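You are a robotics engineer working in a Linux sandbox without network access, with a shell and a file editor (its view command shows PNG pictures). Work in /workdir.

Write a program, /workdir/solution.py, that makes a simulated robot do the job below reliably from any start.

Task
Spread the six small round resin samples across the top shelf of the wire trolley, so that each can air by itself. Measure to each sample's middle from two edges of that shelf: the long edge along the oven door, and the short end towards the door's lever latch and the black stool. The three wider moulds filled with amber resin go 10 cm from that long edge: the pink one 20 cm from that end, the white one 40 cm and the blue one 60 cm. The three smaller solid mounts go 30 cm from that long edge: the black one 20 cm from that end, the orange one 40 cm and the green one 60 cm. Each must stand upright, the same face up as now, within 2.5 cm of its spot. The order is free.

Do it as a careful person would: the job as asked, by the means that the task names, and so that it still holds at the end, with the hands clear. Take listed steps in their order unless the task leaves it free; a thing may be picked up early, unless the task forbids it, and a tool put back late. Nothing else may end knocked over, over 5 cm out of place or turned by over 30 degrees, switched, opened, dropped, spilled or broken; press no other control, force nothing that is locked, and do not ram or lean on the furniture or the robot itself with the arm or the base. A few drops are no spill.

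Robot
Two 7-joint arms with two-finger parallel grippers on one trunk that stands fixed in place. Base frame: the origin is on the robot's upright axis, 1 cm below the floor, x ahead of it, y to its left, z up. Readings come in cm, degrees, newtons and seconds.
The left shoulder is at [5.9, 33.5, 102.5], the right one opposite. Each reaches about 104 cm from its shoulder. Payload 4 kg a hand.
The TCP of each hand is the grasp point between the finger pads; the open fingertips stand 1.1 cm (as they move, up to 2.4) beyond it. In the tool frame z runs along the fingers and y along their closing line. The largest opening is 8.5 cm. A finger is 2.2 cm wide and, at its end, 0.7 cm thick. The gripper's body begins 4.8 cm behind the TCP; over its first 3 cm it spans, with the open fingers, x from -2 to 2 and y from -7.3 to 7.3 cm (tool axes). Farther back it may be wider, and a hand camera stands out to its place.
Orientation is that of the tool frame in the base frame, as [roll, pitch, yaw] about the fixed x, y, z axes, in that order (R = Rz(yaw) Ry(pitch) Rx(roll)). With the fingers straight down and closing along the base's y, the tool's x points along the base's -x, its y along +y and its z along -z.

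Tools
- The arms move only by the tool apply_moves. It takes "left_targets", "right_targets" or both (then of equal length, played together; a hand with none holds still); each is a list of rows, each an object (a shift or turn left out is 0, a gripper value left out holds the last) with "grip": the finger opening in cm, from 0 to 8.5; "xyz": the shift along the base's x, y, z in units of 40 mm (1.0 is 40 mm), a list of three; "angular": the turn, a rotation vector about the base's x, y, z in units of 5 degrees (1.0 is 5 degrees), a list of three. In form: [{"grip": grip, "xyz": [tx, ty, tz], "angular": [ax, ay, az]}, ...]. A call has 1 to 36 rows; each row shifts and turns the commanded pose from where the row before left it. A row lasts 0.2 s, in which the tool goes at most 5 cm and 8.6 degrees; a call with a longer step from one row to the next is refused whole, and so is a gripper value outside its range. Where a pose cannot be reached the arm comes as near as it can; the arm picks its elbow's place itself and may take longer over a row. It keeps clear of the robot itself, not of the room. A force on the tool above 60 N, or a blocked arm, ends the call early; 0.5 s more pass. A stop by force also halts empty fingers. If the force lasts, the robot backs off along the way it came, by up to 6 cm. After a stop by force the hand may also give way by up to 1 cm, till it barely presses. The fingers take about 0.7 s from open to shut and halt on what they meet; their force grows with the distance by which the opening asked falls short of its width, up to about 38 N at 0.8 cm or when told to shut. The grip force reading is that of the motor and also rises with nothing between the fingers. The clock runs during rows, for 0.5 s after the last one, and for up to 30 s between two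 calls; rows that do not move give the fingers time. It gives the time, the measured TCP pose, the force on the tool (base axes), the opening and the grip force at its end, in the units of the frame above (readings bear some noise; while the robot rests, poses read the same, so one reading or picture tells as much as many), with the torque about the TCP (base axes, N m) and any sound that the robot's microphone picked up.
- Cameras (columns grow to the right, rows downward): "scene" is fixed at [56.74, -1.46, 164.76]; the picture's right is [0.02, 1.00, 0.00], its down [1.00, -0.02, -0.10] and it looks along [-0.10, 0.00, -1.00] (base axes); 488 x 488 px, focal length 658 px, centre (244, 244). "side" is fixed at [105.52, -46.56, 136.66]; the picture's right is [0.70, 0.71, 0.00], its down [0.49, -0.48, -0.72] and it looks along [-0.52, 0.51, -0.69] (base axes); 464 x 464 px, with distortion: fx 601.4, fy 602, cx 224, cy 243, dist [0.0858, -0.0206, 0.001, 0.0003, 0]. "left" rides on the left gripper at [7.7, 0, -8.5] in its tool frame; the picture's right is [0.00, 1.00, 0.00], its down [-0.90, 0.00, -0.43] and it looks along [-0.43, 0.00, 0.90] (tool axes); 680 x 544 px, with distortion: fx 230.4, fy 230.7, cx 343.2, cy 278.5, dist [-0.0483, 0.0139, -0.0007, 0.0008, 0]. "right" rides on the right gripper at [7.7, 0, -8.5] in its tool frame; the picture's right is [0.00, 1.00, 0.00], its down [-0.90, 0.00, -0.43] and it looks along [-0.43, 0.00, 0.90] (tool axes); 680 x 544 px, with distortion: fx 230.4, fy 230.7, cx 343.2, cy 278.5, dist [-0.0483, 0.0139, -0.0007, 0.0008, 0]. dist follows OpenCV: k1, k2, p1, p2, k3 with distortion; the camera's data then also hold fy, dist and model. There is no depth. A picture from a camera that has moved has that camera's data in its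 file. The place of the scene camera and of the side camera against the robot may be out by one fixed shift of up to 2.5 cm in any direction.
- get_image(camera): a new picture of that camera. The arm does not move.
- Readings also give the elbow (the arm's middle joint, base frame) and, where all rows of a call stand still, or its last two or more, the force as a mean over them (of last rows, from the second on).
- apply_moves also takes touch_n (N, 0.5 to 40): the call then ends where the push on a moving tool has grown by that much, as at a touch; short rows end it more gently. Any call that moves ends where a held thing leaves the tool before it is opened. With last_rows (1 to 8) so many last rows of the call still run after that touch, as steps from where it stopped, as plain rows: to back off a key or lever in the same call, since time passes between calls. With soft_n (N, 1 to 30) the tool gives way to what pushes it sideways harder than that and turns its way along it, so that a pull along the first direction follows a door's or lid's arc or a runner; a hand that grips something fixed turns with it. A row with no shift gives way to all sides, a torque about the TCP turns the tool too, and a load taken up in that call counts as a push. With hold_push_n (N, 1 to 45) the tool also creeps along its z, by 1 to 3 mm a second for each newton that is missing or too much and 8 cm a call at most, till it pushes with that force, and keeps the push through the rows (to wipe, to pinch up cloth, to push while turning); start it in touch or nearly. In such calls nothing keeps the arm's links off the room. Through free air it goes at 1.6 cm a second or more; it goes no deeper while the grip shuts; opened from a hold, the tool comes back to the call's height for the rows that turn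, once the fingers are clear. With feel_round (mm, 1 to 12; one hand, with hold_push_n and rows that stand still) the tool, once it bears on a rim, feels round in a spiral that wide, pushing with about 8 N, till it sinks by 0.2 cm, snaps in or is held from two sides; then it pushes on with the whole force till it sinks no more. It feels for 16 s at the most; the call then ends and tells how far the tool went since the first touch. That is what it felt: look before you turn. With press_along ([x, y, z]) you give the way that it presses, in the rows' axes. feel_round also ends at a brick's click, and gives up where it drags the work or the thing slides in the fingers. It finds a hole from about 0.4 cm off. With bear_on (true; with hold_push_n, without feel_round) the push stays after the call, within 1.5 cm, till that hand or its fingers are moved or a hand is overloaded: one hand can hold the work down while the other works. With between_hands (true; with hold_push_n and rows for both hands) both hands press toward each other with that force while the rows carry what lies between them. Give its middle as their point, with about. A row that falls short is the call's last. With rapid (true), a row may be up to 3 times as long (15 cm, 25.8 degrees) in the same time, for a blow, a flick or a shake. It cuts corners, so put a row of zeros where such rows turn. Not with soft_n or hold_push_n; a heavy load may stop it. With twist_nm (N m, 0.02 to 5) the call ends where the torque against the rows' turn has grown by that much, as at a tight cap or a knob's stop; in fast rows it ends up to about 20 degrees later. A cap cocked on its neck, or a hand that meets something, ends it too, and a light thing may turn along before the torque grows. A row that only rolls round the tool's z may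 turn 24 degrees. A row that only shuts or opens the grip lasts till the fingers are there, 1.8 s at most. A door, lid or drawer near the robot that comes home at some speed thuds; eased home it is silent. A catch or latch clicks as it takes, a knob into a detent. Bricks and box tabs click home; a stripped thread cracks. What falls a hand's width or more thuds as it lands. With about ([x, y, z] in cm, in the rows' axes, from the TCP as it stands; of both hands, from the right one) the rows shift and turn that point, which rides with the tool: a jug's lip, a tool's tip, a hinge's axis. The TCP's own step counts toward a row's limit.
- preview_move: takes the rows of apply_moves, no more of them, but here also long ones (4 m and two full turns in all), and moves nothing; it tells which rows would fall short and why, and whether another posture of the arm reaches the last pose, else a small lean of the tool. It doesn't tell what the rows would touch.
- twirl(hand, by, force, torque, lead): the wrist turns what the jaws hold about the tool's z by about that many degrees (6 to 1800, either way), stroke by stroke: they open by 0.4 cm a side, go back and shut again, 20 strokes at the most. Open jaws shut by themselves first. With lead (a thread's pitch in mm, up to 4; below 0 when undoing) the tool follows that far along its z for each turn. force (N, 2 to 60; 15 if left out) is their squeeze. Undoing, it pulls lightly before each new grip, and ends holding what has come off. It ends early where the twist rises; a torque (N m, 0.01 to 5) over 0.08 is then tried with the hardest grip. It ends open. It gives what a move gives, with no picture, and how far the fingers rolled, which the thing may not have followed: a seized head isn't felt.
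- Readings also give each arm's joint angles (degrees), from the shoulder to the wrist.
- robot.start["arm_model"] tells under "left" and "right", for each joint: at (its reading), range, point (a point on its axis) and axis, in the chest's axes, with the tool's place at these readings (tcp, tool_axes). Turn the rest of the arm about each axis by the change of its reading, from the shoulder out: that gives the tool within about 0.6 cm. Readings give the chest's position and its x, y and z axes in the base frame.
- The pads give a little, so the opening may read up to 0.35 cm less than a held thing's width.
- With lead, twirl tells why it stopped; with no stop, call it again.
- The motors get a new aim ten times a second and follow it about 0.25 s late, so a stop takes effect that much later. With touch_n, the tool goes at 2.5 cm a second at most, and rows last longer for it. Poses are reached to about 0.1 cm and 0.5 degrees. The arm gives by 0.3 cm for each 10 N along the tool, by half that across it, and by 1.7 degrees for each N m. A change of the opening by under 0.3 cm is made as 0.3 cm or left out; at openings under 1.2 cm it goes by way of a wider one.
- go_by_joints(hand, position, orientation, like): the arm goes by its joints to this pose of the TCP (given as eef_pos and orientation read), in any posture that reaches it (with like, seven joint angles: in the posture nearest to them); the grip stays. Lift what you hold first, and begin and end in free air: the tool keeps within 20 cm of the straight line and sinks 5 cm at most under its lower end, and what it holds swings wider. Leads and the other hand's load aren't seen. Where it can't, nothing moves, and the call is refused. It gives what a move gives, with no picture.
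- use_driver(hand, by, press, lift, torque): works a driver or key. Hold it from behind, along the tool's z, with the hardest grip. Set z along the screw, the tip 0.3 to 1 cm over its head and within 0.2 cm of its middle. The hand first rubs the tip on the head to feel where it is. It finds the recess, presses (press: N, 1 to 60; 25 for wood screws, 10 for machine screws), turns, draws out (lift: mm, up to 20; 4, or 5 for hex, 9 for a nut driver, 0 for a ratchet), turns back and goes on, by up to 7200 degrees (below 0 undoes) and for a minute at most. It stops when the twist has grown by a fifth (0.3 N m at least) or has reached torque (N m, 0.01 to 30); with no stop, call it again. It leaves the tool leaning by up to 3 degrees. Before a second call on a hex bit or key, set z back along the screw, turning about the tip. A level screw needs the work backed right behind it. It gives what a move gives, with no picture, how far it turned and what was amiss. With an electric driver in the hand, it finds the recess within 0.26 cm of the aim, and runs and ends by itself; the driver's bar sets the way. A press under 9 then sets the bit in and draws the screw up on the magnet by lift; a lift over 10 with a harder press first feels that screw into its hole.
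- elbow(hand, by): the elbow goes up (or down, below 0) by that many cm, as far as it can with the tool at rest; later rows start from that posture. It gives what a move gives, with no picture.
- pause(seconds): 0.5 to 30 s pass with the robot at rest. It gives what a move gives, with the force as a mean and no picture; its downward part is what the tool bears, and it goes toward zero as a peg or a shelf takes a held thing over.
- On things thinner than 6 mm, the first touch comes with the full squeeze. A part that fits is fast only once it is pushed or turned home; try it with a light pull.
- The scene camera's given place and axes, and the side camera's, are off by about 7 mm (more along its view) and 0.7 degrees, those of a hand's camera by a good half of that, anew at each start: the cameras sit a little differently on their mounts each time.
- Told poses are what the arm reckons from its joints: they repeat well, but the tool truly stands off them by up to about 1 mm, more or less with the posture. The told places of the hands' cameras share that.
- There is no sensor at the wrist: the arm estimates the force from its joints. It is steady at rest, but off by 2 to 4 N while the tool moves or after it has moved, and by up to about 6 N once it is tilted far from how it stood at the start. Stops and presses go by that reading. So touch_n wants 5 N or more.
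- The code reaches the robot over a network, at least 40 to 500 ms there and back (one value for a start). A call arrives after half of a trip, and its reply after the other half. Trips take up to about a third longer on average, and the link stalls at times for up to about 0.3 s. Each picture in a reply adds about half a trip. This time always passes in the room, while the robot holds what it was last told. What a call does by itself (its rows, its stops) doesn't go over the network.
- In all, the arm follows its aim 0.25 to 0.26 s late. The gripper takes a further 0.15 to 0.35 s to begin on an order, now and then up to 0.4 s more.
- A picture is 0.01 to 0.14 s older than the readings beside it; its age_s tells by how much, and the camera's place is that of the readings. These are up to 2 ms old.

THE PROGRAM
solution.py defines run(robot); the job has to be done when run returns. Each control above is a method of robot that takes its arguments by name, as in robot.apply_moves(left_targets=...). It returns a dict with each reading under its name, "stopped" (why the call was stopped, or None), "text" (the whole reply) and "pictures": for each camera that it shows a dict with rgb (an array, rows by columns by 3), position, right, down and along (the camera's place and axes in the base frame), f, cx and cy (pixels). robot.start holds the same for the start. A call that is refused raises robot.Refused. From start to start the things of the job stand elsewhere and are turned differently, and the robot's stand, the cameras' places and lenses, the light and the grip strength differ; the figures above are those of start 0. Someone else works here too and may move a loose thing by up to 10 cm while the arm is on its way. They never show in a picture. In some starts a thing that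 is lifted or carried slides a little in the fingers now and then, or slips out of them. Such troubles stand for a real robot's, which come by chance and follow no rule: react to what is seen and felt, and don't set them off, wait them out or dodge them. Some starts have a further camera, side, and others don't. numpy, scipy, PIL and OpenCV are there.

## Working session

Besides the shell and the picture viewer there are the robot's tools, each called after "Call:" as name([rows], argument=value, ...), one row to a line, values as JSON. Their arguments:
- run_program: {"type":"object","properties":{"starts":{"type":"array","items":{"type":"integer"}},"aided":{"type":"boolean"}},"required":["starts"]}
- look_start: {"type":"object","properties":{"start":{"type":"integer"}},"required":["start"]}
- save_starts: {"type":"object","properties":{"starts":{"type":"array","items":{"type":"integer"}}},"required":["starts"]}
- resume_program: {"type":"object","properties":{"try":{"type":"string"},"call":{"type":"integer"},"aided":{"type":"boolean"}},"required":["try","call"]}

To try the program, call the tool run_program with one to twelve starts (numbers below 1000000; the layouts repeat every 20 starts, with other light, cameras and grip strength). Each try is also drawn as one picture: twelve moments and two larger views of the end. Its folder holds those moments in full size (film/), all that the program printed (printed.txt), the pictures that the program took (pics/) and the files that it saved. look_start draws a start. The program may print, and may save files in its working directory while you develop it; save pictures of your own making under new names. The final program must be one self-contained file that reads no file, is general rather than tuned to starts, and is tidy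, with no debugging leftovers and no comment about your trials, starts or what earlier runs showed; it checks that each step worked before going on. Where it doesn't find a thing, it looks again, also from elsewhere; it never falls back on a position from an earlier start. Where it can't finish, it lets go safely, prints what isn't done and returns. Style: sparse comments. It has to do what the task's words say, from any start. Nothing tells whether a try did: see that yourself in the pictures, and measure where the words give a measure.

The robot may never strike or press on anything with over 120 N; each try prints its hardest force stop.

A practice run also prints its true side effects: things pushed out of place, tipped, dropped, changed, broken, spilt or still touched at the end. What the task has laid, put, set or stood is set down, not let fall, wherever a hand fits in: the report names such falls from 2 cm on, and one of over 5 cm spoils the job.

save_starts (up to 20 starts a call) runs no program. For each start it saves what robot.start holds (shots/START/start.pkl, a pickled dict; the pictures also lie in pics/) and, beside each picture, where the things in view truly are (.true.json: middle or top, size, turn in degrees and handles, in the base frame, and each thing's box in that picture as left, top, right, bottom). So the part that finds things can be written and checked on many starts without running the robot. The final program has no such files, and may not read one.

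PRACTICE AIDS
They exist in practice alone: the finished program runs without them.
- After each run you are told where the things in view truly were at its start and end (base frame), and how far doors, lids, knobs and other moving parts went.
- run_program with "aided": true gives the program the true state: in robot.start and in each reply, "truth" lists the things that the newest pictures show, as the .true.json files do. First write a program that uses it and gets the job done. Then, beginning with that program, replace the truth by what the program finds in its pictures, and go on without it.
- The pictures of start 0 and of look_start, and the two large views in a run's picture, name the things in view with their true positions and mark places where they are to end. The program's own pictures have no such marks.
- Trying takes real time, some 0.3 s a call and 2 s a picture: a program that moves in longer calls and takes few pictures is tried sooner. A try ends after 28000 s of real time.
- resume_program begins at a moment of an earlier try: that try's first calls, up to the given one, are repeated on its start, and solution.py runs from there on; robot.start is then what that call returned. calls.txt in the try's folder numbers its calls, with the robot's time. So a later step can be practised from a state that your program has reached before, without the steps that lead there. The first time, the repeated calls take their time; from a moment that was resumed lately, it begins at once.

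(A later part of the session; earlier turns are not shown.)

```bash
cd /workdir && cat -n dev/core.py | sed -n 1,380p
```

```text
     1	"""Spreads the six resin samples over the top shelf of the wire trolley. Lengths in cm, angles in degrees."""
     2	from collections import Counter, namedtuple
     3	from functools import cached_property
     4	
     5	import cv2
     6	import numpy as np
     7	from scipy import ndimage
     8	from scipy.spatial.transform import Rotation
     9	
    10	UP = np.array([0.0, 0.0, 1.0])
    11	SIDE = {"left": 1, "right": -1}
    12	SHOULDER = np.array([5.9, 33.5, 102.5])
    13	HAND_LENGTH, WRIST_REACH = 31.0, (29.0, 70.8)
    14	REST_POSTURE = [-50, 28, -42, 100, 21, 60, 135]
    15	
    16	# Shelf frame: u runs across the shelf to the oven door, v along it away from the latch and the stool.
    17	HALF_U, HALF_V, CROSS_V, PITCH = 19.9, 38.4, 12.8, 2.412
    18	HANDLE_U, HANDLE_V, HANDLE_TOP, HANDLE_RADIUS = 21.3, 39.0, 20.0, 1.3
    19	# Each rod: the axis it lies across, its place on that axis, height, radius and weight in a fit.
    20	RODS = ([(0, (k - 7.5) * PITCH, -0.15, 0.13, 1.0) for k in range(16)]
    21	        + [(0, s * HALF_U, -0.3, 0.28, 3.0) for s in (-1, 1)]
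    22	        + [(1, s * v, -0.5, 0.25, 3.0) for s in (-1, 1) for v in (HALF_V, CROSS_V)])
    23	OFFSETS = np.arange(-1.8, 1.81, 0.04)
    24	
    25	# Distances from the long edge at the door and from the short end at the latch.
    26	SPOTS = {"pink": (10, 20), "white": (10, 40), "blue": (10, 60),
    27	         "black": (30, 20), "orange": (30, 40), "green": (30, 60)}
    28	MOULDS = ("pink", "white", "blue")
    29	RESIN_RADIUS, RESIN_LEVEL = 1.66, 2.0
    30	# Hue, its spread, the least saturation, and the brightness above which the rest counts as glare.
    31	COLOURS = {"amber": (49, 11, 0.32, 1.3), "orange": (20, 10, 0.36, 1.2), "pink": (348, 16, 0.18, 1.3),
    32	           "blue": (220, 25, 0.3, 0.7), "green": (138, 28, 0.15, 0.4), "red": (0, 7, 0.45, 2.0)}
    33	
    34	HIGH, HOVER, POISED, LIFT, TIP_CLEARANCE = 31.0, 9.0, 3.2, 1.5, 0.35
    35	NEAR_ENOUGH = 0.9
    36	FAINT, FAIR, CLEAR = 0.2, 0.38, 0.7
    37	
    38	Transfer = namedtuple("Transfer", "cost name hand lean pick_yaw pick_gap target drop_yaw drop_gap")
    39	
    40	
    41	class Setback(Exception):
    42	    """A step did not work out."""
    43	
    44	
    45	def turn(axes, degrees):
    46	    return Rotation.from_euler(axes, degrees, degrees=True).as_matrix()
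    47	
    48	
    49	def tool_axes(yaw, lean=0.0):
    50	    return turn("z", yaw) @ turn("y", -lean) @ np.diag([-1.0, 1.0, -1.0])
    51	
    52	
    53	def halfway(hand, first, second):
    54	    """The orientation between two others, the way round that this wrist can roll."""
    55	    yaws = [(SIDE[hand] * np.degrees(np.arctan2(-axes[0, 1], axes[1, 1])) + 100) % 360 - 100 for axes in (first, second)]
    56	    tilt = Rotation.from_rotvec(np.cross(first[:, 2] + second[:, 2], UP) / 2).as_matrix()
    57	    return tilt @ tool_axes(SIDE[hand] * np.mean(yaws))
    58	
    59	
    60	def ramp(value, none, full):
    61	    return np.clip((value - none) / (full - none), 0, 1)
    62	
    63	
    64	def circle(count):
    65	    angles = np.arange(count) * 2 * np.pi / count
    66	    return np.stack([np.cos(angles), np.sin(angles), np.zeros(count)], 1)
    67	
    68	
    69	def grid(span, step):
    70	    ticks = [np.arange(-(s // step), s // step + 1) * step for s in span]
    71	    return np.stack(np.meshgrid(*ticks), -1).reshape(-1, len(span))
    72	
    73	
    74	def length(vectors):
    75	    return np.linalg.norm(vectors, axis=-1)
    76	
    77	
    78	def size(name):
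    79	    return (2.08, 2.6) if name in MOULDS else (1.57, 1.75)
    80	
    81	
    82	def squeeze(name):
    83	    return 3.3 if name in MOULDS else 2.5
    84	
    85	
    86	def fingertip(gap):
    87	    """How far the fingertips stand beyond the TCP at this opening."""
    88	    return 2.4 - 1.3 * ((gap - 1) / 7.5) ** 2
    89	
    90	
    91	def goal(name):
    92	    """The sample's spot, eased to the nearest place where it bridges two wires."""
    93	    from_edge, from_end = SPOTS[name]
    94	    return np.array([round((HALF_U - from_edge) / PITCH) * PITCH, from_end - HALF_V])
    95	
    96	
    97	class Shelf:
    98	    def __init__(self, centre, yaw):
    99	        self.centre, self.yaw, self.axes = np.array(centre, float), yaw, turn("z", yaw)
   100	
   101	    def to_base(self, u, v, h=0.0):
   102	        return self.centre + np.stack(np.broadcast_arrays(u, v, h), -1) @ self.axes.T
   103	
   104	    def from_base(self, points):
   105	        return (points - self.centre) @ self.axes
   106	
   107	
   108	class View:
   109	    """A hand camera's picture; mounting is that camera's error (shift and turn), shared by its views."""
   110	
   111	    def __init__(self, picture, hand, reading, mounting, white=None):
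   112	        self.hand, self.mounting = hand, mounting
   113	        self.rgb = np.asarray(picture["rgb"], np.float32)
   114	        self.told_place = np.array(picture["position"], float)
   115	        self.told_axes = np.array([picture[k] for k in ("right", "down", "along")], float).T
   116	        self.focal = np.array([picture["f"], picture.get("fy", picture["f"])])
   117	        self.middle = np.array([picture["cx"], picture["cy"]])
   118	        self.dist = picture.get("dist", np.zeros(5))
   119	        self.grey = np.log(self.rgb.mean(2) + 20)
   120	        self.free = self._free_of_gripper(reading)
   121	        self.white = self._floor_colour() if white is None else white
   122	
   123	    @property
   124	    def place(self):
   125	        return self.told_place + self.told_axes @ self.mounting[:3]
   126	
   127	    @property
   128	    def axes(self):
   129	        return self.told_axes @ Rotation.from_rotvec(self.mounting[3:], degrees=True).as_matrix()
   130	
   131	    def project(self, points):
   132	        d = (points - self.place) @ self.axes
   133	        depth = np.maximum(d[..., 2], 0.3 * np.hypot(d[..., 0], d[..., 1]) + 1e-6)
   134	        x, y = d[..., 0] / depth, d[..., 1] / depth
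   135	        k1, k2, p1, p2, k3 = self.dist
   136	        r = x * x + y * y
   137	        gain = 1 + r * (k1 + r * (k2 + r * k3))
   138	        bent = [x * gain + 2 * p1 * x * y + p2 * (r + 2 * x * x),
   139	                y * gain + 2 * p2 * x * y + p1 * (r + 2 * y * y)]
   140	        return np.stack(bent, -1) * self.focal + self.middle
   141	
   142	    def read(self, layer, points):
   143	        """The layer's values at a table of points; zero outside the picture."""
   144	        return cv2.remap(layer, self.project(points).astype(np.float32), None, cv2.INTER_LINEAR)
   145	
   146	    @cached_property
   147	    def layers(self):
   148	        smooth = cv2.GaussianBlur(self.rgb / self.white, (0, 0), 0.7)
   149	        hue, saturation, value = cv2.split(cv2.cvtColor(smooth, cv2.COLOR_RGB2HSV))
   150	        chroma, saturation = saturation * value, saturation * np.minimum(value / 0.3, 1)
   151	        layers = {name: ramp(np.abs((hue - middle + 180) % 360 - 180), spread + 7, spread)
   152	                  * ramp(chroma / np.clip(value, 0.3, bright), 0.7 * least, 1.3 * least)
   153	                  for name, (middle, spread, least, bright) in COLOURS.items()}
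   154	        layers["black"] = np.log(0.95 / np.clip(value, 0.15, 0.95)) / 0.55 * ramp(saturation, 0.4, 0.2)
   155	        layers["white"] = ramp(saturation, 0.25, 0.15) * ramp(value, 0.35, 0.55) * (1 - layers["pink"])
   156	        return layers
   157	
   158	    def _free_of_gripper(self, reading):
   159	        tcp = np.array(reading[self.hand + "_eef_pos"])
   160	        tool = turn("xyz", reading[self.hand + "_orientation"])
   161	        half = reading[self.hand + "_finger_gap"] / 2
   162	        tip = fingertip(2 * half)
   163	        finger = [(1.2, half, tip + 0.2), (1.2, half + 1, tip + 0.2), (1.4, half, -2.5), (1.4, half + 2, -2.5)]
   164	        link = [(2, half, tip - 4), (2, half + 3, tip - 4), (2, 0.3, -8), (2, 6, -8)]
   165	        palm = [(3.2, 0, -6), (3.2, 3.2, -6), (4, 0, -9), (4, 4, -9)]
   166	        free = np.ones(self.grey.shape, np.float32)
   167	        for part in (finger, link, palm):
   168	            for side in (-1, 1):
   169	                corners = np.array([(s * x, side * y, z) for x, y, z in part for s in (-1, 1)])
   170	                pixels = self.project(tcp + corners @ tool.T).round().astype(np.int32)
   171	                cv2.fillConvexPoly(free, cv2.convexHull(pixels), 0)
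   172	        return free
   173	
   174	    def _floor_colour(self):
   175	        x, y = np.meshgrid(np.arange(25.0, 75), np.arange(-60.0, 70))
   176	        floor = np.stack([x, y, np.ones_like(x)], -1)
   177	        colours = self.read(self.rgb, floor)[self.read(self.free, floor) > 0.99]
   178	        brightness = colours.sum(1)
   179	        low, high = np.percentile(brightness, [50, 85])
   180	        return colours[(brightness >= low) & (brightness <= high)].mean(0)
   181	
   182	
   183	def wire_direction(views, height):
   184	    x, y = np.meshgrid(np.arange(20, 100, 0.15), np.arange(-60, 70, 0.15), indexing="ij")
   185	    points = np.stack([x, y, np.full_like(x, height)], -1)
   186	    bins = np.arange(-35, 35.1, 0.25)
   187	    votes = np.zeros(len(bins) - 1)
   188	    for view in views:
   189	        flat = cv2.GaussianBlur(view.read(view.grey, points), (0, 0), 1.0)
   190	        valid = cv2.erode(view.read(view.free, points), np.ones((25, 25))) > 0.99
   191	        gx, gy = cv2.Scharr(flat, -1, 0, 1), cv2.Scharr(flat, -1, 1, 0)
   192	        a, b = (cv2.GaussianBlur(t, (0, 0), 6)[valid] for t in (gx * gx - gy * gy, 2 * gx * gy))
   193	        votes += np.histogram(np.degrees(np.arctan2(b, a)) / 2, bins, weights=np.hypot(a, b) ** 0.5)[0]
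   194	    return bins[ndimage.gaussian_filter1d(votes, 4).argmax()] + 0.125
   195	
   196	
   197	def rod_map(flat, valid, axis, radius, step):
   198	    """How well a whole rod centred at each cell matches a picture laid flat on the shelf's plane."""
   199	    smooth = ndimage.uniform_filter1d(flat, 13, axis=1 - axis)
   200	    slope = np.abs(ndimage.gaussian_filter1d(smooth, 0.7, axis=axis, order=1))
   201	    half = int(round(np.hypot(radius, 0.16) / step))
   202	    ridge = np.tanh(np.sqrt(np.roll(slope, half, axis) * np.roll(slope, -half, axis)) / 0.07)
   203	    ridge = (ridge - ndimage.uniform_filter1d(ridge, 17, axis=axis)) * valid
   204	    ridge = ndimage.gaussian_filter1d(ridge, 1.0, axis=axis)
   205	    return ndimage.uniform_filter1d(ridge, int(2 * (HALF_V, HALF_U)[axis] / step), axis=1 - axis, mode="constant")
   206	
   207	
   208	def search_shelf(views):
   209	    """Slides the pattern of rods over all places and heights in front of the robot."""
   210	    step, heights = 0.15, np.arange(54.5, 63, 0.5)
   211	    frame = Shelf((60, 5, 0), wire_direction(views, heights.mean()))
   212	    u, v = np.meshgrid(np.arange(-50, 50, step), np.arange(-75, 75, step), indexing="ij")
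   213	    inner = np.ix_(np.abs(u[:, 0]) < 28, np.abs(v[0]) < 35)
   214	    scores = np.zeros((len(views), len(heights)) + u[inner].shape, np.float32)
   215	    for k, height in enumerate(heights):
   216	        points = frame.to_base(u, v, height - 0.3)
   217	        for score, view in zip(scores, views):
   218	            flat, free = cv2.split(view.read(np.dstack([view.grey, view.free]), points))
   219	            valid = cv2.erode(free, np.ones((15, 15))) > 0.99
   220	            maps = {kind: rod_map(flat, valid, *kind, step) for kind in {(rod[0], rod[3]) for rod in RODS}}
   221	            for axis, place, _, radius, weight in RODS:
   222	                score[k] += weight * np.roll(maps[axis, radius], -round(place / step), axis)[inner]
   223	    total = ndimage.gaussian_filter(ndimage.maximum_filter(scores, (1, 3, 7, 7)).sum(0), (0.7, 1.5, 1.5))
   224	    k, i, j = np.unravel_index(total.argmax(), total.shape)
   225	    return Shelf(frame.to_base(u[inner][i, j], v[inner][i, j], heights[k]), frame.yaw)
   226	
   227	
   228	def rod_evidence(view, shelf):
   229	    """For each short piece of rod in view: how rod-like the picture is at each sideways offset."""
   230	    pieces = np.array([[(place, along)[axis], (along, place)[axis], height, axis, radius, weight]
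   231	                       for axis, place, height, radius, weight in RODS
   232	                       for along in np.linspace(-1, 1, (16, 9)[axis]) * ((HALF_V, HALF_U)[axis] - 3.5)])
   233	    middles = shelf.to_base(*pieces[:, :3].T)
   234	    along = shelf.axes.T[1 - pieces[:, 3].astype(int)]
   235	    across = np.cross(along, middles - view.place)
   236	    pixels = length(across) / view.focal[0]
   237	    across /= length(across)[:, None]
   238	    points = (middles[:, None, None] + OFFSETS[:, None, None] * across[:, None, None]
   239	              + np.linspace(-2, 2, 9)[:, None] * along[:, None, None])
   240	    values = view.read(np.dstack([view.grey, view.free]), points.reshape(len(pieces), -1, 3))
   241	    grey, free = np.moveaxis(values.reshape(points.shape[:3] + (2,)), -1, 0)
   242	    seen = free[:, np.abs(OFFSETS) < 1].min((1, 2)) > 0.99
   243	    slopes = np.abs(ndimage.gaussian_filter1d(grey, 0.8, axis=1, order=1)).mean(2) / (OFFSETS[1] - OFFSETS[0])
   244	    response = np.zeros(slopes.shape)
   245	    for k in np.flatnonzero(seen):
   246	        half, level = np.hypot(pieces[k, 4], 0.8 * pixels[k]), grey[k].mean(1)
   247	        edges = [np.interp(OFFSETS + s * half, OFFSETS, slopes[k]) * pixels[k] for s in (-1, 1)]
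   248	        sides = [np.interp(OFFSETS + s * (half + 1.2 * pixels[k]), OFFSETS, level) - level for s in (-1, 1)]
   249	        response[k] = np.sqrt(edges[0] * edges[1]) + 0.5 * np.sqrt(np.maximum(sides[0] * sides[1], 0))
   250	    response /= response.mean(1, keepdims=True) + 0.03
   251	    return pieces[seen], middles[seen], across[seen], response[seen]
   252	
   253	
   254	def fit_shelf(views, shelf, calibrate=False):
   255	    """Pulls the rods onto the pictures; calibrate also fits the shelf's height and the cameras' mountings."""
   256	    mountings = {view.hand: view.mounting for view in views if calibrate}
   257	    spread = np.array([10, 10, 10 if calibrate else 1e-4, 10] + [0.3, 0.3, 0.4, 0.35, 0.35, 0.35] * len(mountings))
   258	    for width in (0.6, 0.4, 0.25, 0.15, 0.1):
   259	        slopes, responses, weights = [], [], []
   260	        for view in views:
   261	            pieces, middles, across, response = rod_evidence(view, shelf)
   262	            camera = np.hstack([across @ view.axes, np.radians(np.cross(middles - view.place, across) @ view.axes)])
   263	            slopes.append(np.hstack([across, np.radians(np.cross(middles - shelf.centre, across)[:, 2:])]
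   264	                                    + [-camera * (hand == view.hand) for hand in mountings]))
   265	            responses.append(response)
   266	            weights.append(pieces[:, 5])
   267	        slope, strength, weight = np.vstack(slopes), np.vstack(responses) ** 3, np.concatenate(weights)
   268	        now = np.concatenate([np.zeros(4), *mountings.values()])
   269	        change = np.zeros(len(now))
   270	        for _ in range(12):
   271	            pull = strength * np.exp(-0.5 * ((OFFSETS - (slope @ change)[:, None]) / width) ** 2)
   272	            mass = pull.sum(1) + 1e-9
   273	            trust = 10 * weight * mass / (mass + 100 * width)
   274	            change = np.linalg.solve(slope.T @ (slope * trust[:, None]) + np.diag(spread ** -2),
   275	                                     slope.T @ (trust * (pull @ OFFSETS) / mass) - now / spread ** 2)
   276	        shelf = Shelf(shelf.centre + change[:3], shelf.yaw + change[3])
   277	        for mounting, part in zip(mountings.values(), change[4:].reshape(-1, 6)):
   278	            mounting += part
   279	    return shelf
   280	
   281	
   282	def rod_contrast(views, shelf):
   283	    """How well the wires, the long rails and the short rods show where expected; chance gives under 1."""
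   284	    evidence = [rod_evidence(view, shelf) for view in views]
   285	    pieces = np.vstack([e[0] for e in evidence])
   286	    contrast = np.vstack([e[-1] for e in evidence])[:, np.abs(OFFSETS) < 0.07].mean(1)
   287	    wire, short = pieces[:, 5] == 1, pieces[:, 3] == 1
   288	    return [contrast[kind].sum() / max(kind.sum(), 1) for kind in (wire, ~wire & ~short, short)]
   289	
   290	
   291	def settle_shelf(views, shelf, calibrate=False):
   292	    """The wires repeat, so the rails must tell the right fit from those a wire or two beside it."""
   293	    shelf = fit_shelf(views, shelf, calibrate)
   294	    fits = [fit_shelf(views, Shelf(shelf.to_base(k * PITCH, 0), shelf.yaw)) for k in range(-2, 3)]
   295	    return fit_shelf(views, max(fits, key=lambda fit: sum(rod_contrast(views, fit))), calibrate)
   296	
   297	
   298	def likeness(view, name, feet, margin, count):
   299	    """For a sample standing at each of feet: the match of its outline and top face, and the share in view."""
   300	    radius, height = size(name)
   301	    ring, feet = circle(count), feet[:, None]
   302	    to_camera = view.place - feet
   303	
   304	    def outline(colour, edge):
   305	        layer = np.dstack([view.layers[colour], view.free])
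   306	        inside, outside = view.read(layer, edge - margin * ring), view.read(layer, edge + margin * ring)
   307	        seen = inside[..., 1] * outside[..., 1]
   308	        step = (np.clip(inside[..., 0] - outside[..., 0], -1, 1) * seen).sum(1)
   309	        return np.maximum(step, 0) / np.maximum(seen.sum(1), 0.6 * count), seen.mean(1)
   310	
   311	    far_side = ((to_camera * ring).sum(2) < radius)[..., None]
   312	    body, seen = outline(name, feet + radius * ring + np.where(far_side, height, 0.03) * UP)
   313	    rim = view.read(view.layers[name], feet + (radius - 0.2) * ring + height * UP)
   314	    if name in MOULDS:
   315	        # The near wall hides part of the resin and leaves a lens of it in view.
   316	        offset = -to_camera * (1, 1, 0) * (height - RESIN_LEVEL) / (to_camera[..., 2:] - height) / 2
   317	        along = np.abs((offset * ring).sum(2, keepdims=True))
   318	        extent = np.sqrt(np.maximum(RESIN_RADIUS ** 2 - length(offset)[..., None] ** 2, 0) + along ** 2) - along
   319	        resin, _ = outline("amber", feet + offset + extent * ring + RESIN_LEVEL * UP)
   320	        if name == "white":
   321	            body = resin * ramp(rim.mean(1), 0.3, 0.8)
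   322	        return body, ramp(resin, 0, 0.5), seen
   323	    top = view.read(view.layers[name], feet + np.vstack([0.4 * circle(6), 0.7 * circle(12)]) + height * UP)
   324	    mark = np.median(rim, axis=1) - np.quantile(top, 0.7 if name == "black" else 0.1, axis=1)
   325	    return body * ramp(np.quantile(rim, 0.25, axis=1), -0.3, 0.7), ramp(mark, 0.1, 0.6), seen
   326	
   327	
   328	def locate(views, shelf, name, around=(0, 0), span=(HALF_U, HALF_V)):
   329	    """The sample's likeliest place on the shelf, and a score for it from 0 to 1."""
   330	    def scores(places, margin, count):
   331	        feet = shelf.to_base(*places.T)
   332	        body, face, seen = np.moveaxis([likeness(view, name, feet, margin, count) for view in views], 1, 0)
   333	        weight = ramp(seen, 0.4, 0.7) * [ramp(length(feet - view.place), 90, 35) for view in views]
   334	        votes = (np.sqrt(body * (0.15 + 0.85 * face)) * weight).sum(0)
   335	        return (votes / np.maximum(weight.sum(0), min(len(views), 1.2))) ** 2
   336	
   337	    places = around + grid(span, 0.4)
   338	    rough = scores(places, 0.3, 12)
   339	    found = []
   340	    for _ in range(4):
   341	        peak = places[rough.argmax()]
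   342	        rough[length(places - peak) < 1.2] = -1
   343	        close = peak + grid((0.55, 0.55), 0.06)
   344	        fine = scores(close, 0.2, 32)
   345	        found.append((close[fine >= fine.max() - 0.01].mean(0), fine.max()))
   346	    return max(found, key=lambda result: result[1])
   347	
   348	
   349	def find_drive(views, shelf, samples):
   350	    """Places on the shelf that the red flash drive covers."""
   351	    places = grid((HALF_U, HALF_V), 0.5)
   352	    points = shelf.to_base(*places.T, 0.7)[None]
   353	    red, seen = sum(view.read(np.dstack([view.layers["red"] * view.free, view.free]), points)[0] for view in views).T
   354	    places = places[red > np.maximum(0.6 * seen, 1.1)]
   355	    return [place for place in places if all(length(place - other) > 3 for other in samples)]
   356	
   357	
   358	def hand_room(shelf, tcp, axes, gap, obstacles):
   359	    """The least distance from the hand to the trolley and to upright cylinders (u, v, radius, height)."""
   360	    tip = fingertip(gap)
   361	    half = [(0.6, gap / 2 + 0.4, tip - 0.5, 0.6), (-0.6, gap / 2 + 0.4, tip - 0.5, 0.6),
   362	            (0, gap / 2 + 0.6, tip - 2, 1.2), (0, gap / 2 + 1, tip - 4, 1.8), (0, 5, -6, 2.7),
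   363	            (7.7, 0, -10, 3.3), (6, 2.5, -17, 3.2)] + [(0, 0, -z, 5) for z in range(10, 36, 4)]
   364	    balls = np.array([(x, side * y, z, radius) for x, y, z, radius in half for side in (-1, 1)])
   365	    u, v, h = shelf.from_base(tcp + balls[:, :3] @ axes.T).T
   366	    in_plane = np.where(h > HANDLE_TOP, h - HANDLE_TOP, np.minimum(HANDLE_TOP - h, np.abs(HANDLE_U - np.abs(u))))
   367	    room = np.hypot(HANDLE_V - np.abs(v), in_plane) - HANDLE_RADIUS - 0.7
   368	    room = np.where(balls[:, 2] < -4, np.minimum(room, h), room)
   369	    for ou, ov, radius, height in obstacles:
   370	        beside = np.maximum(np.hypot(u - ou, v - ov) - radius, 0)
   371	        room = np.minimum(room, np.hypot(beside, np.maximum(h - height, 0)))
   372	    return (room - balls[:, 3]).min()
   373	
   374	
   375	def carry_route(name, start, end, obstacles):
   376	    """A corner to carry the sample by and the lift: low and round the other things, else just over them."""
   377	    corners = np.vstack([(start + end) / 2, grid((14, 28), 1.5)])
   378	    share = np.linspace(0, 1, 30)[:, None, None]
   379	    ways = np.vstack([start + share * (corners - start), corners + share * (end - corners)])
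   380	    room = np.full(ways.shape[:2], 3.0)
```

```bash
cd /workdir && cat -n dev/core.py | sed -n 380,760p
```

```text
   380	    room = np.full(ways.shape[:2], 3.0)
   381	    for u, v, radius, _ in obstacles:
   382	        room = np.minimum(room, length(ways - (u, v)) - radius - size(name)[0] - 1.3)
   383	    cost = length(corners - start) + length(end - corners) + 8 * (3 - room.min(0)) + 8 * (3 - room.mean(0))
   384	    best = cost.argmin()
   385	    needed = min(0.7, room[0, best] - 0.1, room[-1, best] - 0.1)
   386	    return corners[best], LIFT if room[:, best].min() > max(needed, 0) else POISED, cost[best]
   387	
   388	
   389	class Job:
   390	    def __init__(self, robot):
   391	        self.robot, self.reading = robot, robot.start
   392	        self.mountings = {hand: np.zeros(6) for hand in SIDE}
   393	        self.whites, self.places, self.missed, self.drive = {}, {}, {}, []
   394	        self.shelf, self.parked, self.tries = None, set(), Counter()
   395	
   396	    def pose(self, hand):
   397	        return np.array(self.reading[hand + "_eef_pos"]), turn("xyz", self.reading[hand + "_orientation"])
   398	
   399	    def gap(self, hand):
   400	        return self.reading[hand + "_finger_gap"]
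   401	
   402	    def glide(self, hand, poses, step=3.0, **options):
   403	        """Moves through the poses in straight lines; gives the reason if it was stopped."""
   404	        rows = []
   405	        place, axes = self.pose(hand)
   406	        for next_place, next_axes in poses:
   407	            shift, spin = next_place - place, Rotation.from_matrix(next_axes @ axes.T).as_rotvec(degrees=True)
   408	            count = int(max(length(shift) / step, length(spin) / 7)) + 1
   409	            rows += [{"xyz": (shift / count / 4).tolist(), "angular": (spin / count / 5).tolist()}] * count
   410	            place, axes = next_place, next_axes
   411	        self.parked.discard(hand)
   412	        for k in range(0, len(rows), 36):
   413	            self.reading = self.robot.apply_moves(**{hand + "_targets": rows[k:k + 36]}, **options)
   414	            if self.reading["stopped"]:
   415	                return self.reading["stopped"]
   416	        return None
   417	
   418	    def move(self, hand, poses, step=3.0, within=0.7, **options):
   419	        stopped = self.glide(hand, poses, step, **options)
   420	        if stopped or length(self.pose(hand)[0] - poses[-1][0]) > within:
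   421	            raise Setback(f"the {hand} hand did not get there: {stopped or 'it fell short'}")
   422	
   423	    def grip(self, hand, gap):
   424	        if abs(self.gap(hand) - gap) > 0.25:
   425	            self.reading = self.robot.apply_moves(**{hand + "_targets": [{"grip": float(gap)}]})
   426	
   427	    def rise(self, hand, height):
   428	        place, axes = self.pose(hand)
   429	        lift = self.shelf.centre[2] + height - place[2]
   430	        if lift > 0.5:
   431	            self.move(hand, [(place + lift * UP, axes)], step=min(max(lift / 5, 1), 3), within=3)
   432	
   433	    def gateway(self, place):
   434	        """A point above the handles from which this place on the shelf is reached in a straight line."""
   435	        u, v, _ = self.shelf.from_base(place)
   436	        return self.shelf.to_base(min(u, (u - 10) / 2), np.clip(v, -24, 24), HIGH)
   437	
   438	    def park(self, hand):
   439	        if hand in self.parked:
   440	            return
   441	        self.rise(hand, HOVER)
   442	        place, axes = self.pose(hand)
   443	        if self.shelf.from_base(place)[2] < HANDLE_TOP - 3:
   444	            self.glide(hand, [(self.gateway(place), axes)])
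   445	        self.rise(hand, HIGH)
   446	        rest = np.array([45, 50 * SIDE[hand], self.shelf.centre[2] + HIGH + 3])
   447	        axes = tool_axes(45 * SIDE[hand])
   448	        angles = Rotation.from_matrix(axes).as_euler("xyz", degrees=True)
   449	        try:
   450	            self.reading = self.robot.go_by_joints(hand=hand, position=rest.tolist(),
   451	                                                   orientation=angles.tolist(), like=REST_POSTURE)
   452	        except self.robot.Refused:
   453	            self.glide(hand, [(rest, axes)])
   454	        if length(self.pose(hand)[0] - rest) > 3:
   455	            raise Setback(f"the {hand} hand did not get out of the way")
   456	        self.parked.add(hand)
   457	
   458	    def travel(self, hand, place, axes):
   459	        for other in SIDE:
   460	            if other != hand:
   461	                self.park(other)
   462	        self.rise(hand, HOVER)
   463	        here, present = self.pose(hand)
   464	        from_above = self.shelf.from_base(here)[2] > HANDLE_TOP > self.shelf.from_base(place)[2]
   465	        stops = [self.gateway(place), place] if from_above else [place]
   466	        self.move(hand, [((here + stops[0]) / 2, halfway(hand, present, axes))] + [(stop, axes) for stop in stops])
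   467	
   468	    def bearing(self, hand, place):
   469	        return np.degrees(np.arctan2(place[1] - SIDE[hand] * SHOULDER[1], place[0] - SHOULDER[0]))
   470	
   471	    def reaches(self, hand, place, axes):
   472	        wrist = place - HAND_LENGTH * axes[:, 2]
   473	        return WRIST_REACH[0] < length(wrist - SHOULDER * (1, SIDE[hand], 1)) < WRIST_REACH[1]
   474	
   475	    def look(self, hand):
   476	        picture = self.robot.get_image(camera=hand)["pictures"][hand]
   477	        view = View(picture, hand, self.reading, self.mountings[hand], self.whites.get(hand))
   478	        self.whites[hand] = view.white
   479	        return view
   480	
   481	    def look_from(self, hand, u, v, height, swing, lean):
   482	        """A picture from over the hand's half of the shelf, or from as near to there as the arm reaches."""
   483	        for back in (0, 3, -3, 6, -6, 9, 12, 15):
   484	            place = self.shelf.to_base(u - back, SIDE[hand] * v, height)
   485	            axes = tool_axes(self.bearing(hand, place) + SIDE[hand] * swing, lean)
   486	            if self.reaches(hand, place, axes) and hand_room(self.shelf, place, axes, 8.5, []) > 2:
   487	                self.travel(hand, place, axes)
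   488	                return [self.look(hand)]
   489	        return []
   490	
   491	    def survey(self, attempt):
   492	        """Measures the shelf, the cameras' mountings and everything on the shelf from several sides."""
   493	        du, dv = [(0, 0), (4, -6), (-5, 3), (0, -11), (8, 2), (-9, -14)][attempt % 6]
   494	        views = []
   495	        for hand in sorted(SIDE, key=lambda hand: hand in self.parked):
   496	            own = self.look_from(hand, du - 4, dv + 17, HIGH, 20, 0)
   497	            if not own:
   498	                raise Setback(f"the {hand} hand cannot get over the shelf")
   499	            shelf = settle_shelf(own, self.shelf, calibrate=True)
   500	            if min(rod_contrast(own, shelf)) < 1.4:
   501	                self.mountings[hand][:] = 0
   502	                shelf = settle_shelf(own, search_shelf(own), calibrate=True)
   503	            if min(rod_contrast(own, shelf)) < 1.2:
   504	                raise Setback("the top shelf was not recognised")
   505	            self.shelf = shelf
   506	            for vantage in ((du, dv + 19, 18, 55, 20), (du - 5, dv + 14, 15, 105, -20)):
   507	                own += self.look_from(hand, *vantage)
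   508	                self.shelf = fit_shelf(own, self.shelf, calibrate=True)
   509	            views += own
   510	        self.shelf = settle_shelf(views, self.shelf, calibrate=True)
   511	        found = {name: locate(views, self.shelf, name) for name in SPOTS}
   512	        self.places = {name: place for name, (place, score) in found.items() if score > FAINT}
   513	        self.drive = find_drive(views, self.shelf, self.places.values())
   514	
   515	    def spot(self, hand, name, follow_shelf=False):
   516	        """Looks at the sample and its neighbours from close by; tells whether all are where they were."""
   517	        view, shelf_seen = self.look(hand), True
   518	        expected = {other: self.shelf.to_base(*place) for other, place in self.places.items()}
   519	        if follow_shelf:
   520	            shelf = fit_shelf([view], self.shelf)
   521	            shelf_seen = rod_contrast([view], shelf)[0] > 1.2
   522	            if shelf_seen:
   523	                self.shelf = shelf
   524	        for other in set(self.places) - {name}:
   525	            place, score = locate([view], self.shelf, other, self.places[other], (12, 12))
   526	            if score > CLEAR and length(place - self.places[other]) > 1:
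   527	                self.places[other] = place
   528	        place, score = locate([view], self.shelf, name, self.places[name], (0.5, 0.5))
   529	        if score < CLEAR:
   530	            elsewhere = locate([view], self.shelf, name, self.places[name], (13, 13))
   531	            if elsewhere[1] > max(score, FAIR) + 0.12:
   532	                place, score = elsewhere
   533	        if shelf_seen and score > FAIR:
   534	            self.places[name] = place
   535	        # Glare can hide a sample: a survey that finds it again where it was missed overrules this view.
   536	        elif name not in self.missed or length(self.missed[name] - expected[name]) > 0.8:
   537	            self.missed[name] = expected[name]
   538	            del self.places[name]
   539	            raise Setback(f"the {name} sample was not seen standing where expected")
   540	        return all(length(self.shelf.to_base(*self.places[other]) - expected[other]) < 0.8 for other in expected)
   541	
   542	    def obstacles(self, name):
   543	        return ([(*place, *size(other)) for other, place in self.places.items() if other != name]
   544	                + [(*place, 1.5, 1.0) for place in self.drive])
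   545	
   546	    def grasp_pose(self, name, place, yaw, lean):
   547	        axes = tool_axes(yaw, lean)
   548	        radius, height = size(name)
   549	        overlap = (height - TIP_CLEARANCE) / 2
   550	        tips = TIP_CLEARANCE + 1.1 * abs(axes[2, 0])
   551	        contact = self.shelf.to_base(*place, tips - overlap * axes[2, 2])
   552	        return contact - (fingertip(2 * radius) - overlap) * axes[:, 2], axes
   553	
   554	    def best_grasp(self, name, hand, place, lean, gaps):
   555	        """The cheapest (cost, yaw, opening) that reaches the place with room for the hand, or None."""
   556	        options, obstacles = [], self.obstacles(name)
   557	        favoured = 20 + 60 * (self.tries[name] // 2 % 3)
   558	        for swing in range(5, 200, 15):
   559	            yaw = self.bearing(hand, self.shelf.to_base(*place)) + SIDE[hand] * swing
   560	            tcp, axes = self.grasp_pose(name, place, yaw, lean)
   561	            above = tcp + HOVER * UP
   562	            if not (self.reaches(hand, tcp, axes) and self.reaches(hand, above, axes)):
   563	                continue
   564	            least = min(hand_room(self.shelf, tcp, axes, 2 * size(name)[0], obstacles),
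   565	                        hand_room(self.shelf, above, axes, 8.5, []))
   566	            for rank, gap in enumerate(gaps):
   567	                room = min(least, hand_room(self.shelf, tcp, axes, gap, obstacles))
   568	                if room > 0.1:
   569	                    options.append((abs(swing - favoured) / 10 + 4 * rank + 20 * max(1.2 - room, 0), yaw, gap))
   570	        return min(options, default=None)
   571	
   572	    def plan(self, name, start, target):
   573	        """The cheapest way to carry the sample upright from start to target in one grasp, or None."""
   574	        width, best = 2 * size(name)[0], None
   575	        for lean in (0, 10, 18, -18, 25, 30, -30, -38, -46):
   576	            for hand in SIDE:
   577	                cost = lean ** 2 / 10 + 15 * (hand in self.parked) + 8 * self.tries[name, hand, lean] ** 2
   578	                if best and best.cost <= cost:
   579	                    continue
   580	                pick = self.best_grasp(name, hand, start, lean, (8.5, width + 2.4, width + 1.2))
   581	                drop = pick and self.best_grasp(name, hand, target, lean, (width + 2, width + 1))
   582	                if drop and not (best and best.cost <= cost + pick[0] + drop[0]):
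   583	                    best = Transfer(cost + pick[0] + drop[0], name, hand, lean, *pick[1:], target, *drop[1:])
   584	        return best
   585	
   586	    def next_transfer(self, names):
   587	        """A move straight to a spot if there is one, else to a free place from which it can go on."""
   588	        def is_free(name, place, room):
   589	            return all(length(place - (u, v)) > size(name)[0] + r + room for u, v, r, _ in self.obstacles(name))
   590	
   591	        def effort(plan):
   592	            return plan.cost + carry_route(plan.name, self.places[plan.name], plan.target, self.obstacles(plan.name))[2]
   593	
   594	        free = [name for name in names if is_free(name, goal(name), 0.8)]
   595	        direct = [plan for name in free if (plan := self.plan(name, self.places[name], goal(name)))]
   596	        if direct:
   597	            return min(direct, key=effort)
   598	        in_the_way = [name for name in names if any(length(self.places[name] - goal(other)) < 5.5
   599	                                                    for other in names if other != name)]
   600	        for name in free + in_the_way:
   601	            start, relays = self.places[name], []
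   602	            for stop in grid((12, 24), 4.0):
   603	                if is_free(name, stop, 3) and all(length(stop - goal(other)) > 6 for other in SPOTS):
   604	                    first = self.plan(name, start, stop)
   605	                    second = first and self.plan(name, stop, goal(name))
   606	                    if second:
   607	                        relays.append((effort(first) + second.cost + length(stop - goal(name)), first))
   608	            if relays:
   609	                return min(relays, key=lambda relay: relay[0])[1]
   610	        return None
   611	
   612	    def holds(self, hand, name):
   613	        return squeeze(name) + 0.2 < self.gap(hand) < 2 * size(name)[0] + 0.4
   614	
   615	    def close_in(self, plan):
   616	        """Lowers the open fingers round the sample, looking on the way; False if anything has moved."""
   617	        name, hand = plan.name, plan.hand
   618	
   619	        def pose(above):
   620	            tcp, axes = self.grasp_pose(name, self.places[name], plan.pick_yaw, plan.lean)
   621	            return tcp + above * UP, axes
   622	
   623	        self.travel(hand, *pose(HOVER - 2))
   624	        self.grip(hand, plan.pick_gap)
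   625	        if not self.spot(hand, name, follow_shelf=True):
   626	            return False
   627	        drawn_back = fingertip(2 * size(name)[0]) - fingertip(plan.pick_gap)
   628	        self.move(hand, [pose(POISED - TIP_CLEARANCE - 0.8 * drawn_back)], step=1.0)
   629	        if not self.spot(hand, name):
   630	            return False
   631	        touched = self.glide(hand, [pose(0)], step=0.25, touch_n=6)
   632	        if touched and self.pose(hand)[0][2] > pose(0)[0][2] + 0.2:
   633	            return False
   634	        return self.spot(hand, name)
   635	
   636	    def set_down(self, hand, lowest, gap):
   637	        """Lowers the hand until the shelf bears the sample, lets go and draws back."""
   638	        for _ in range(2):
   639	            place, axes = self.pose(hand)
   640	            if place[2] > lowest + 0.4:
   641	                self.glide(hand, [(np.append(place[:2], lowest - 0.2), axes)], step=0.13, touch_n=5)
   642	        self.grip(hand, gap)
   643	        self.rise(hand, HOVER)
   644	
   645	    def transfer(self, plan):
   646	        name, hand = plan.name, plan.hand
   647	        self.tries.update([name, (name, hand, plan.lean)])
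   648	        if not self.close_in(plan):
   649	            print(f"The way to the {name} sample has changed; aiming again.")
   650	            return
   651	        start, start_axes = self.pose(hand)
   652	        end, end_axes = self.grasp_pose(name, plan.target, plan.drop_yaw, plan.lean)
   653	        corner, lift, _ = carry_route(name, self.places[name], plan.target, self.obstacles(name))
   654	        middle, middle_axes = self.grasp_pose(name, corner, (plan.pick_yaw + plan.drop_yaw) / 2, plan.lean)
   655	        if not self.reaches(hand, middle, middle_axes):
   656	            middle, lift = (start + end) / 2, POISED
   657	        legs = [(0.5, [(start + lift * UP, start_axes)]),
   658	                (2.0, [(middle + lift * UP, middle_axes), (end + lift * UP, end_axes)])]
   659	        self.grip(hand, squeeze(name))
   660	        in_hand = (self.shelf.to_base(*self.places[name]) - start) @ start_axes
   661	        try:
   662	            for step, poses in legs:
   663	                if not self.holds(hand, name) or self.glide(hand, poses, step):
   664	                    print(f"The {name} sample was not carried all the way; looking for it again.")
   665	                    break
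   666	        finally:
   667	            place, axes = self.pose(hand)
   668	            self.places[name] = self.shelf.from_base(place + axes @ in_hand)[:2]
   669	            self.set_down(hand, start[2] if self.holds(hand, name) else place[2], plan.drop_gap)
   670	        self.spot(hand, name, follow_shelf=True)
   671	
   672	    def left_to_do(self):
   673	        return [name for name in SPOTS if name not in self.places or length(self.places[name] - goal(name)) > NEAR_ENOUGH]
   674	
   675	    def confirm(self):
   676	        """Measures the shelf and the samples once more from above."""
   677	        views = []
   678	        for hand in sorted(SIDE, key=lambda hand: hand in self.parked):
   679	            views += self.look_from(hand, -6, 6, HIGH - 7, 20, 15) + self.look_from(hand, -4, 17, HIGH, 20, 0)
   680	        self.shelf = settle_shelf(views, self.shelf)
   681	        if min(rod_contrast(views, self.shelf)) < 1.2:
   682	            raise Setback("the shelf is not where it was")
   683	        for name in SPOTS:
   684	            self.places[name], score = locate(views, self.shelf, name, goal(name), (12, 12))
   685	            if score < FAINT:
   686	                del self.places[name]
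   687	                raise Setback(f"the {name} sample was not seen at its spot")
   688	
   689	    def work(self):
   690	        views = [View(self.reading["pictures"][hand], hand, self.reading, self.mountings[hand]) for hand in SIDE]
   691	        self.shelf = search_shelf(views)
   692	        surveys, stale = 0, True
   693	        for _ in range(60):
   694	            try:
   695	                if stale:
   696	                    if surveys == 12:
   697	                        return
   698	                    surveys += 1
   699	                    for hand in SIDE:
   700	                        self.park(hand)
   701	                    self.survey(surveys - 1)
   702	                    stale = False
   703	                elif not self.left_to_do():
   704	                    self.confirm()
   705	                if not self.left_to_do():
   706	                    return
   707	                plan = self.next_transfer([name for name in self.left_to_do() if name in self.places])
   708	                if plan is None:
   709	                    raise Setback("not found or out of reach: " + ", ".join(self.left_to_do()))
   710	                self.transfer(plan)
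   711	            except (Setback, self.robot.Refused) as trouble:
   712	                print(f"Looking again: {trouble}.")
   713	                stale = True
   714	
   715	
   716	def run(robot):
   717	    job = Job(robot)
   718	    job.work()
   719	    for hand in SIDE:
   720	        try:
   721	            job.park(hand)
   722	        except (Setback, robot.Refused) as trouble:
   723	            print(f"Not done: {trouble}.")
   724	    for name in job.left_to_do():
   725	        print(f"Not done: the {name} sample was not seen standing at its spot.")
   726	    if not job.left_to_do():
   727	        print("All six samples stand at their spots.")
```

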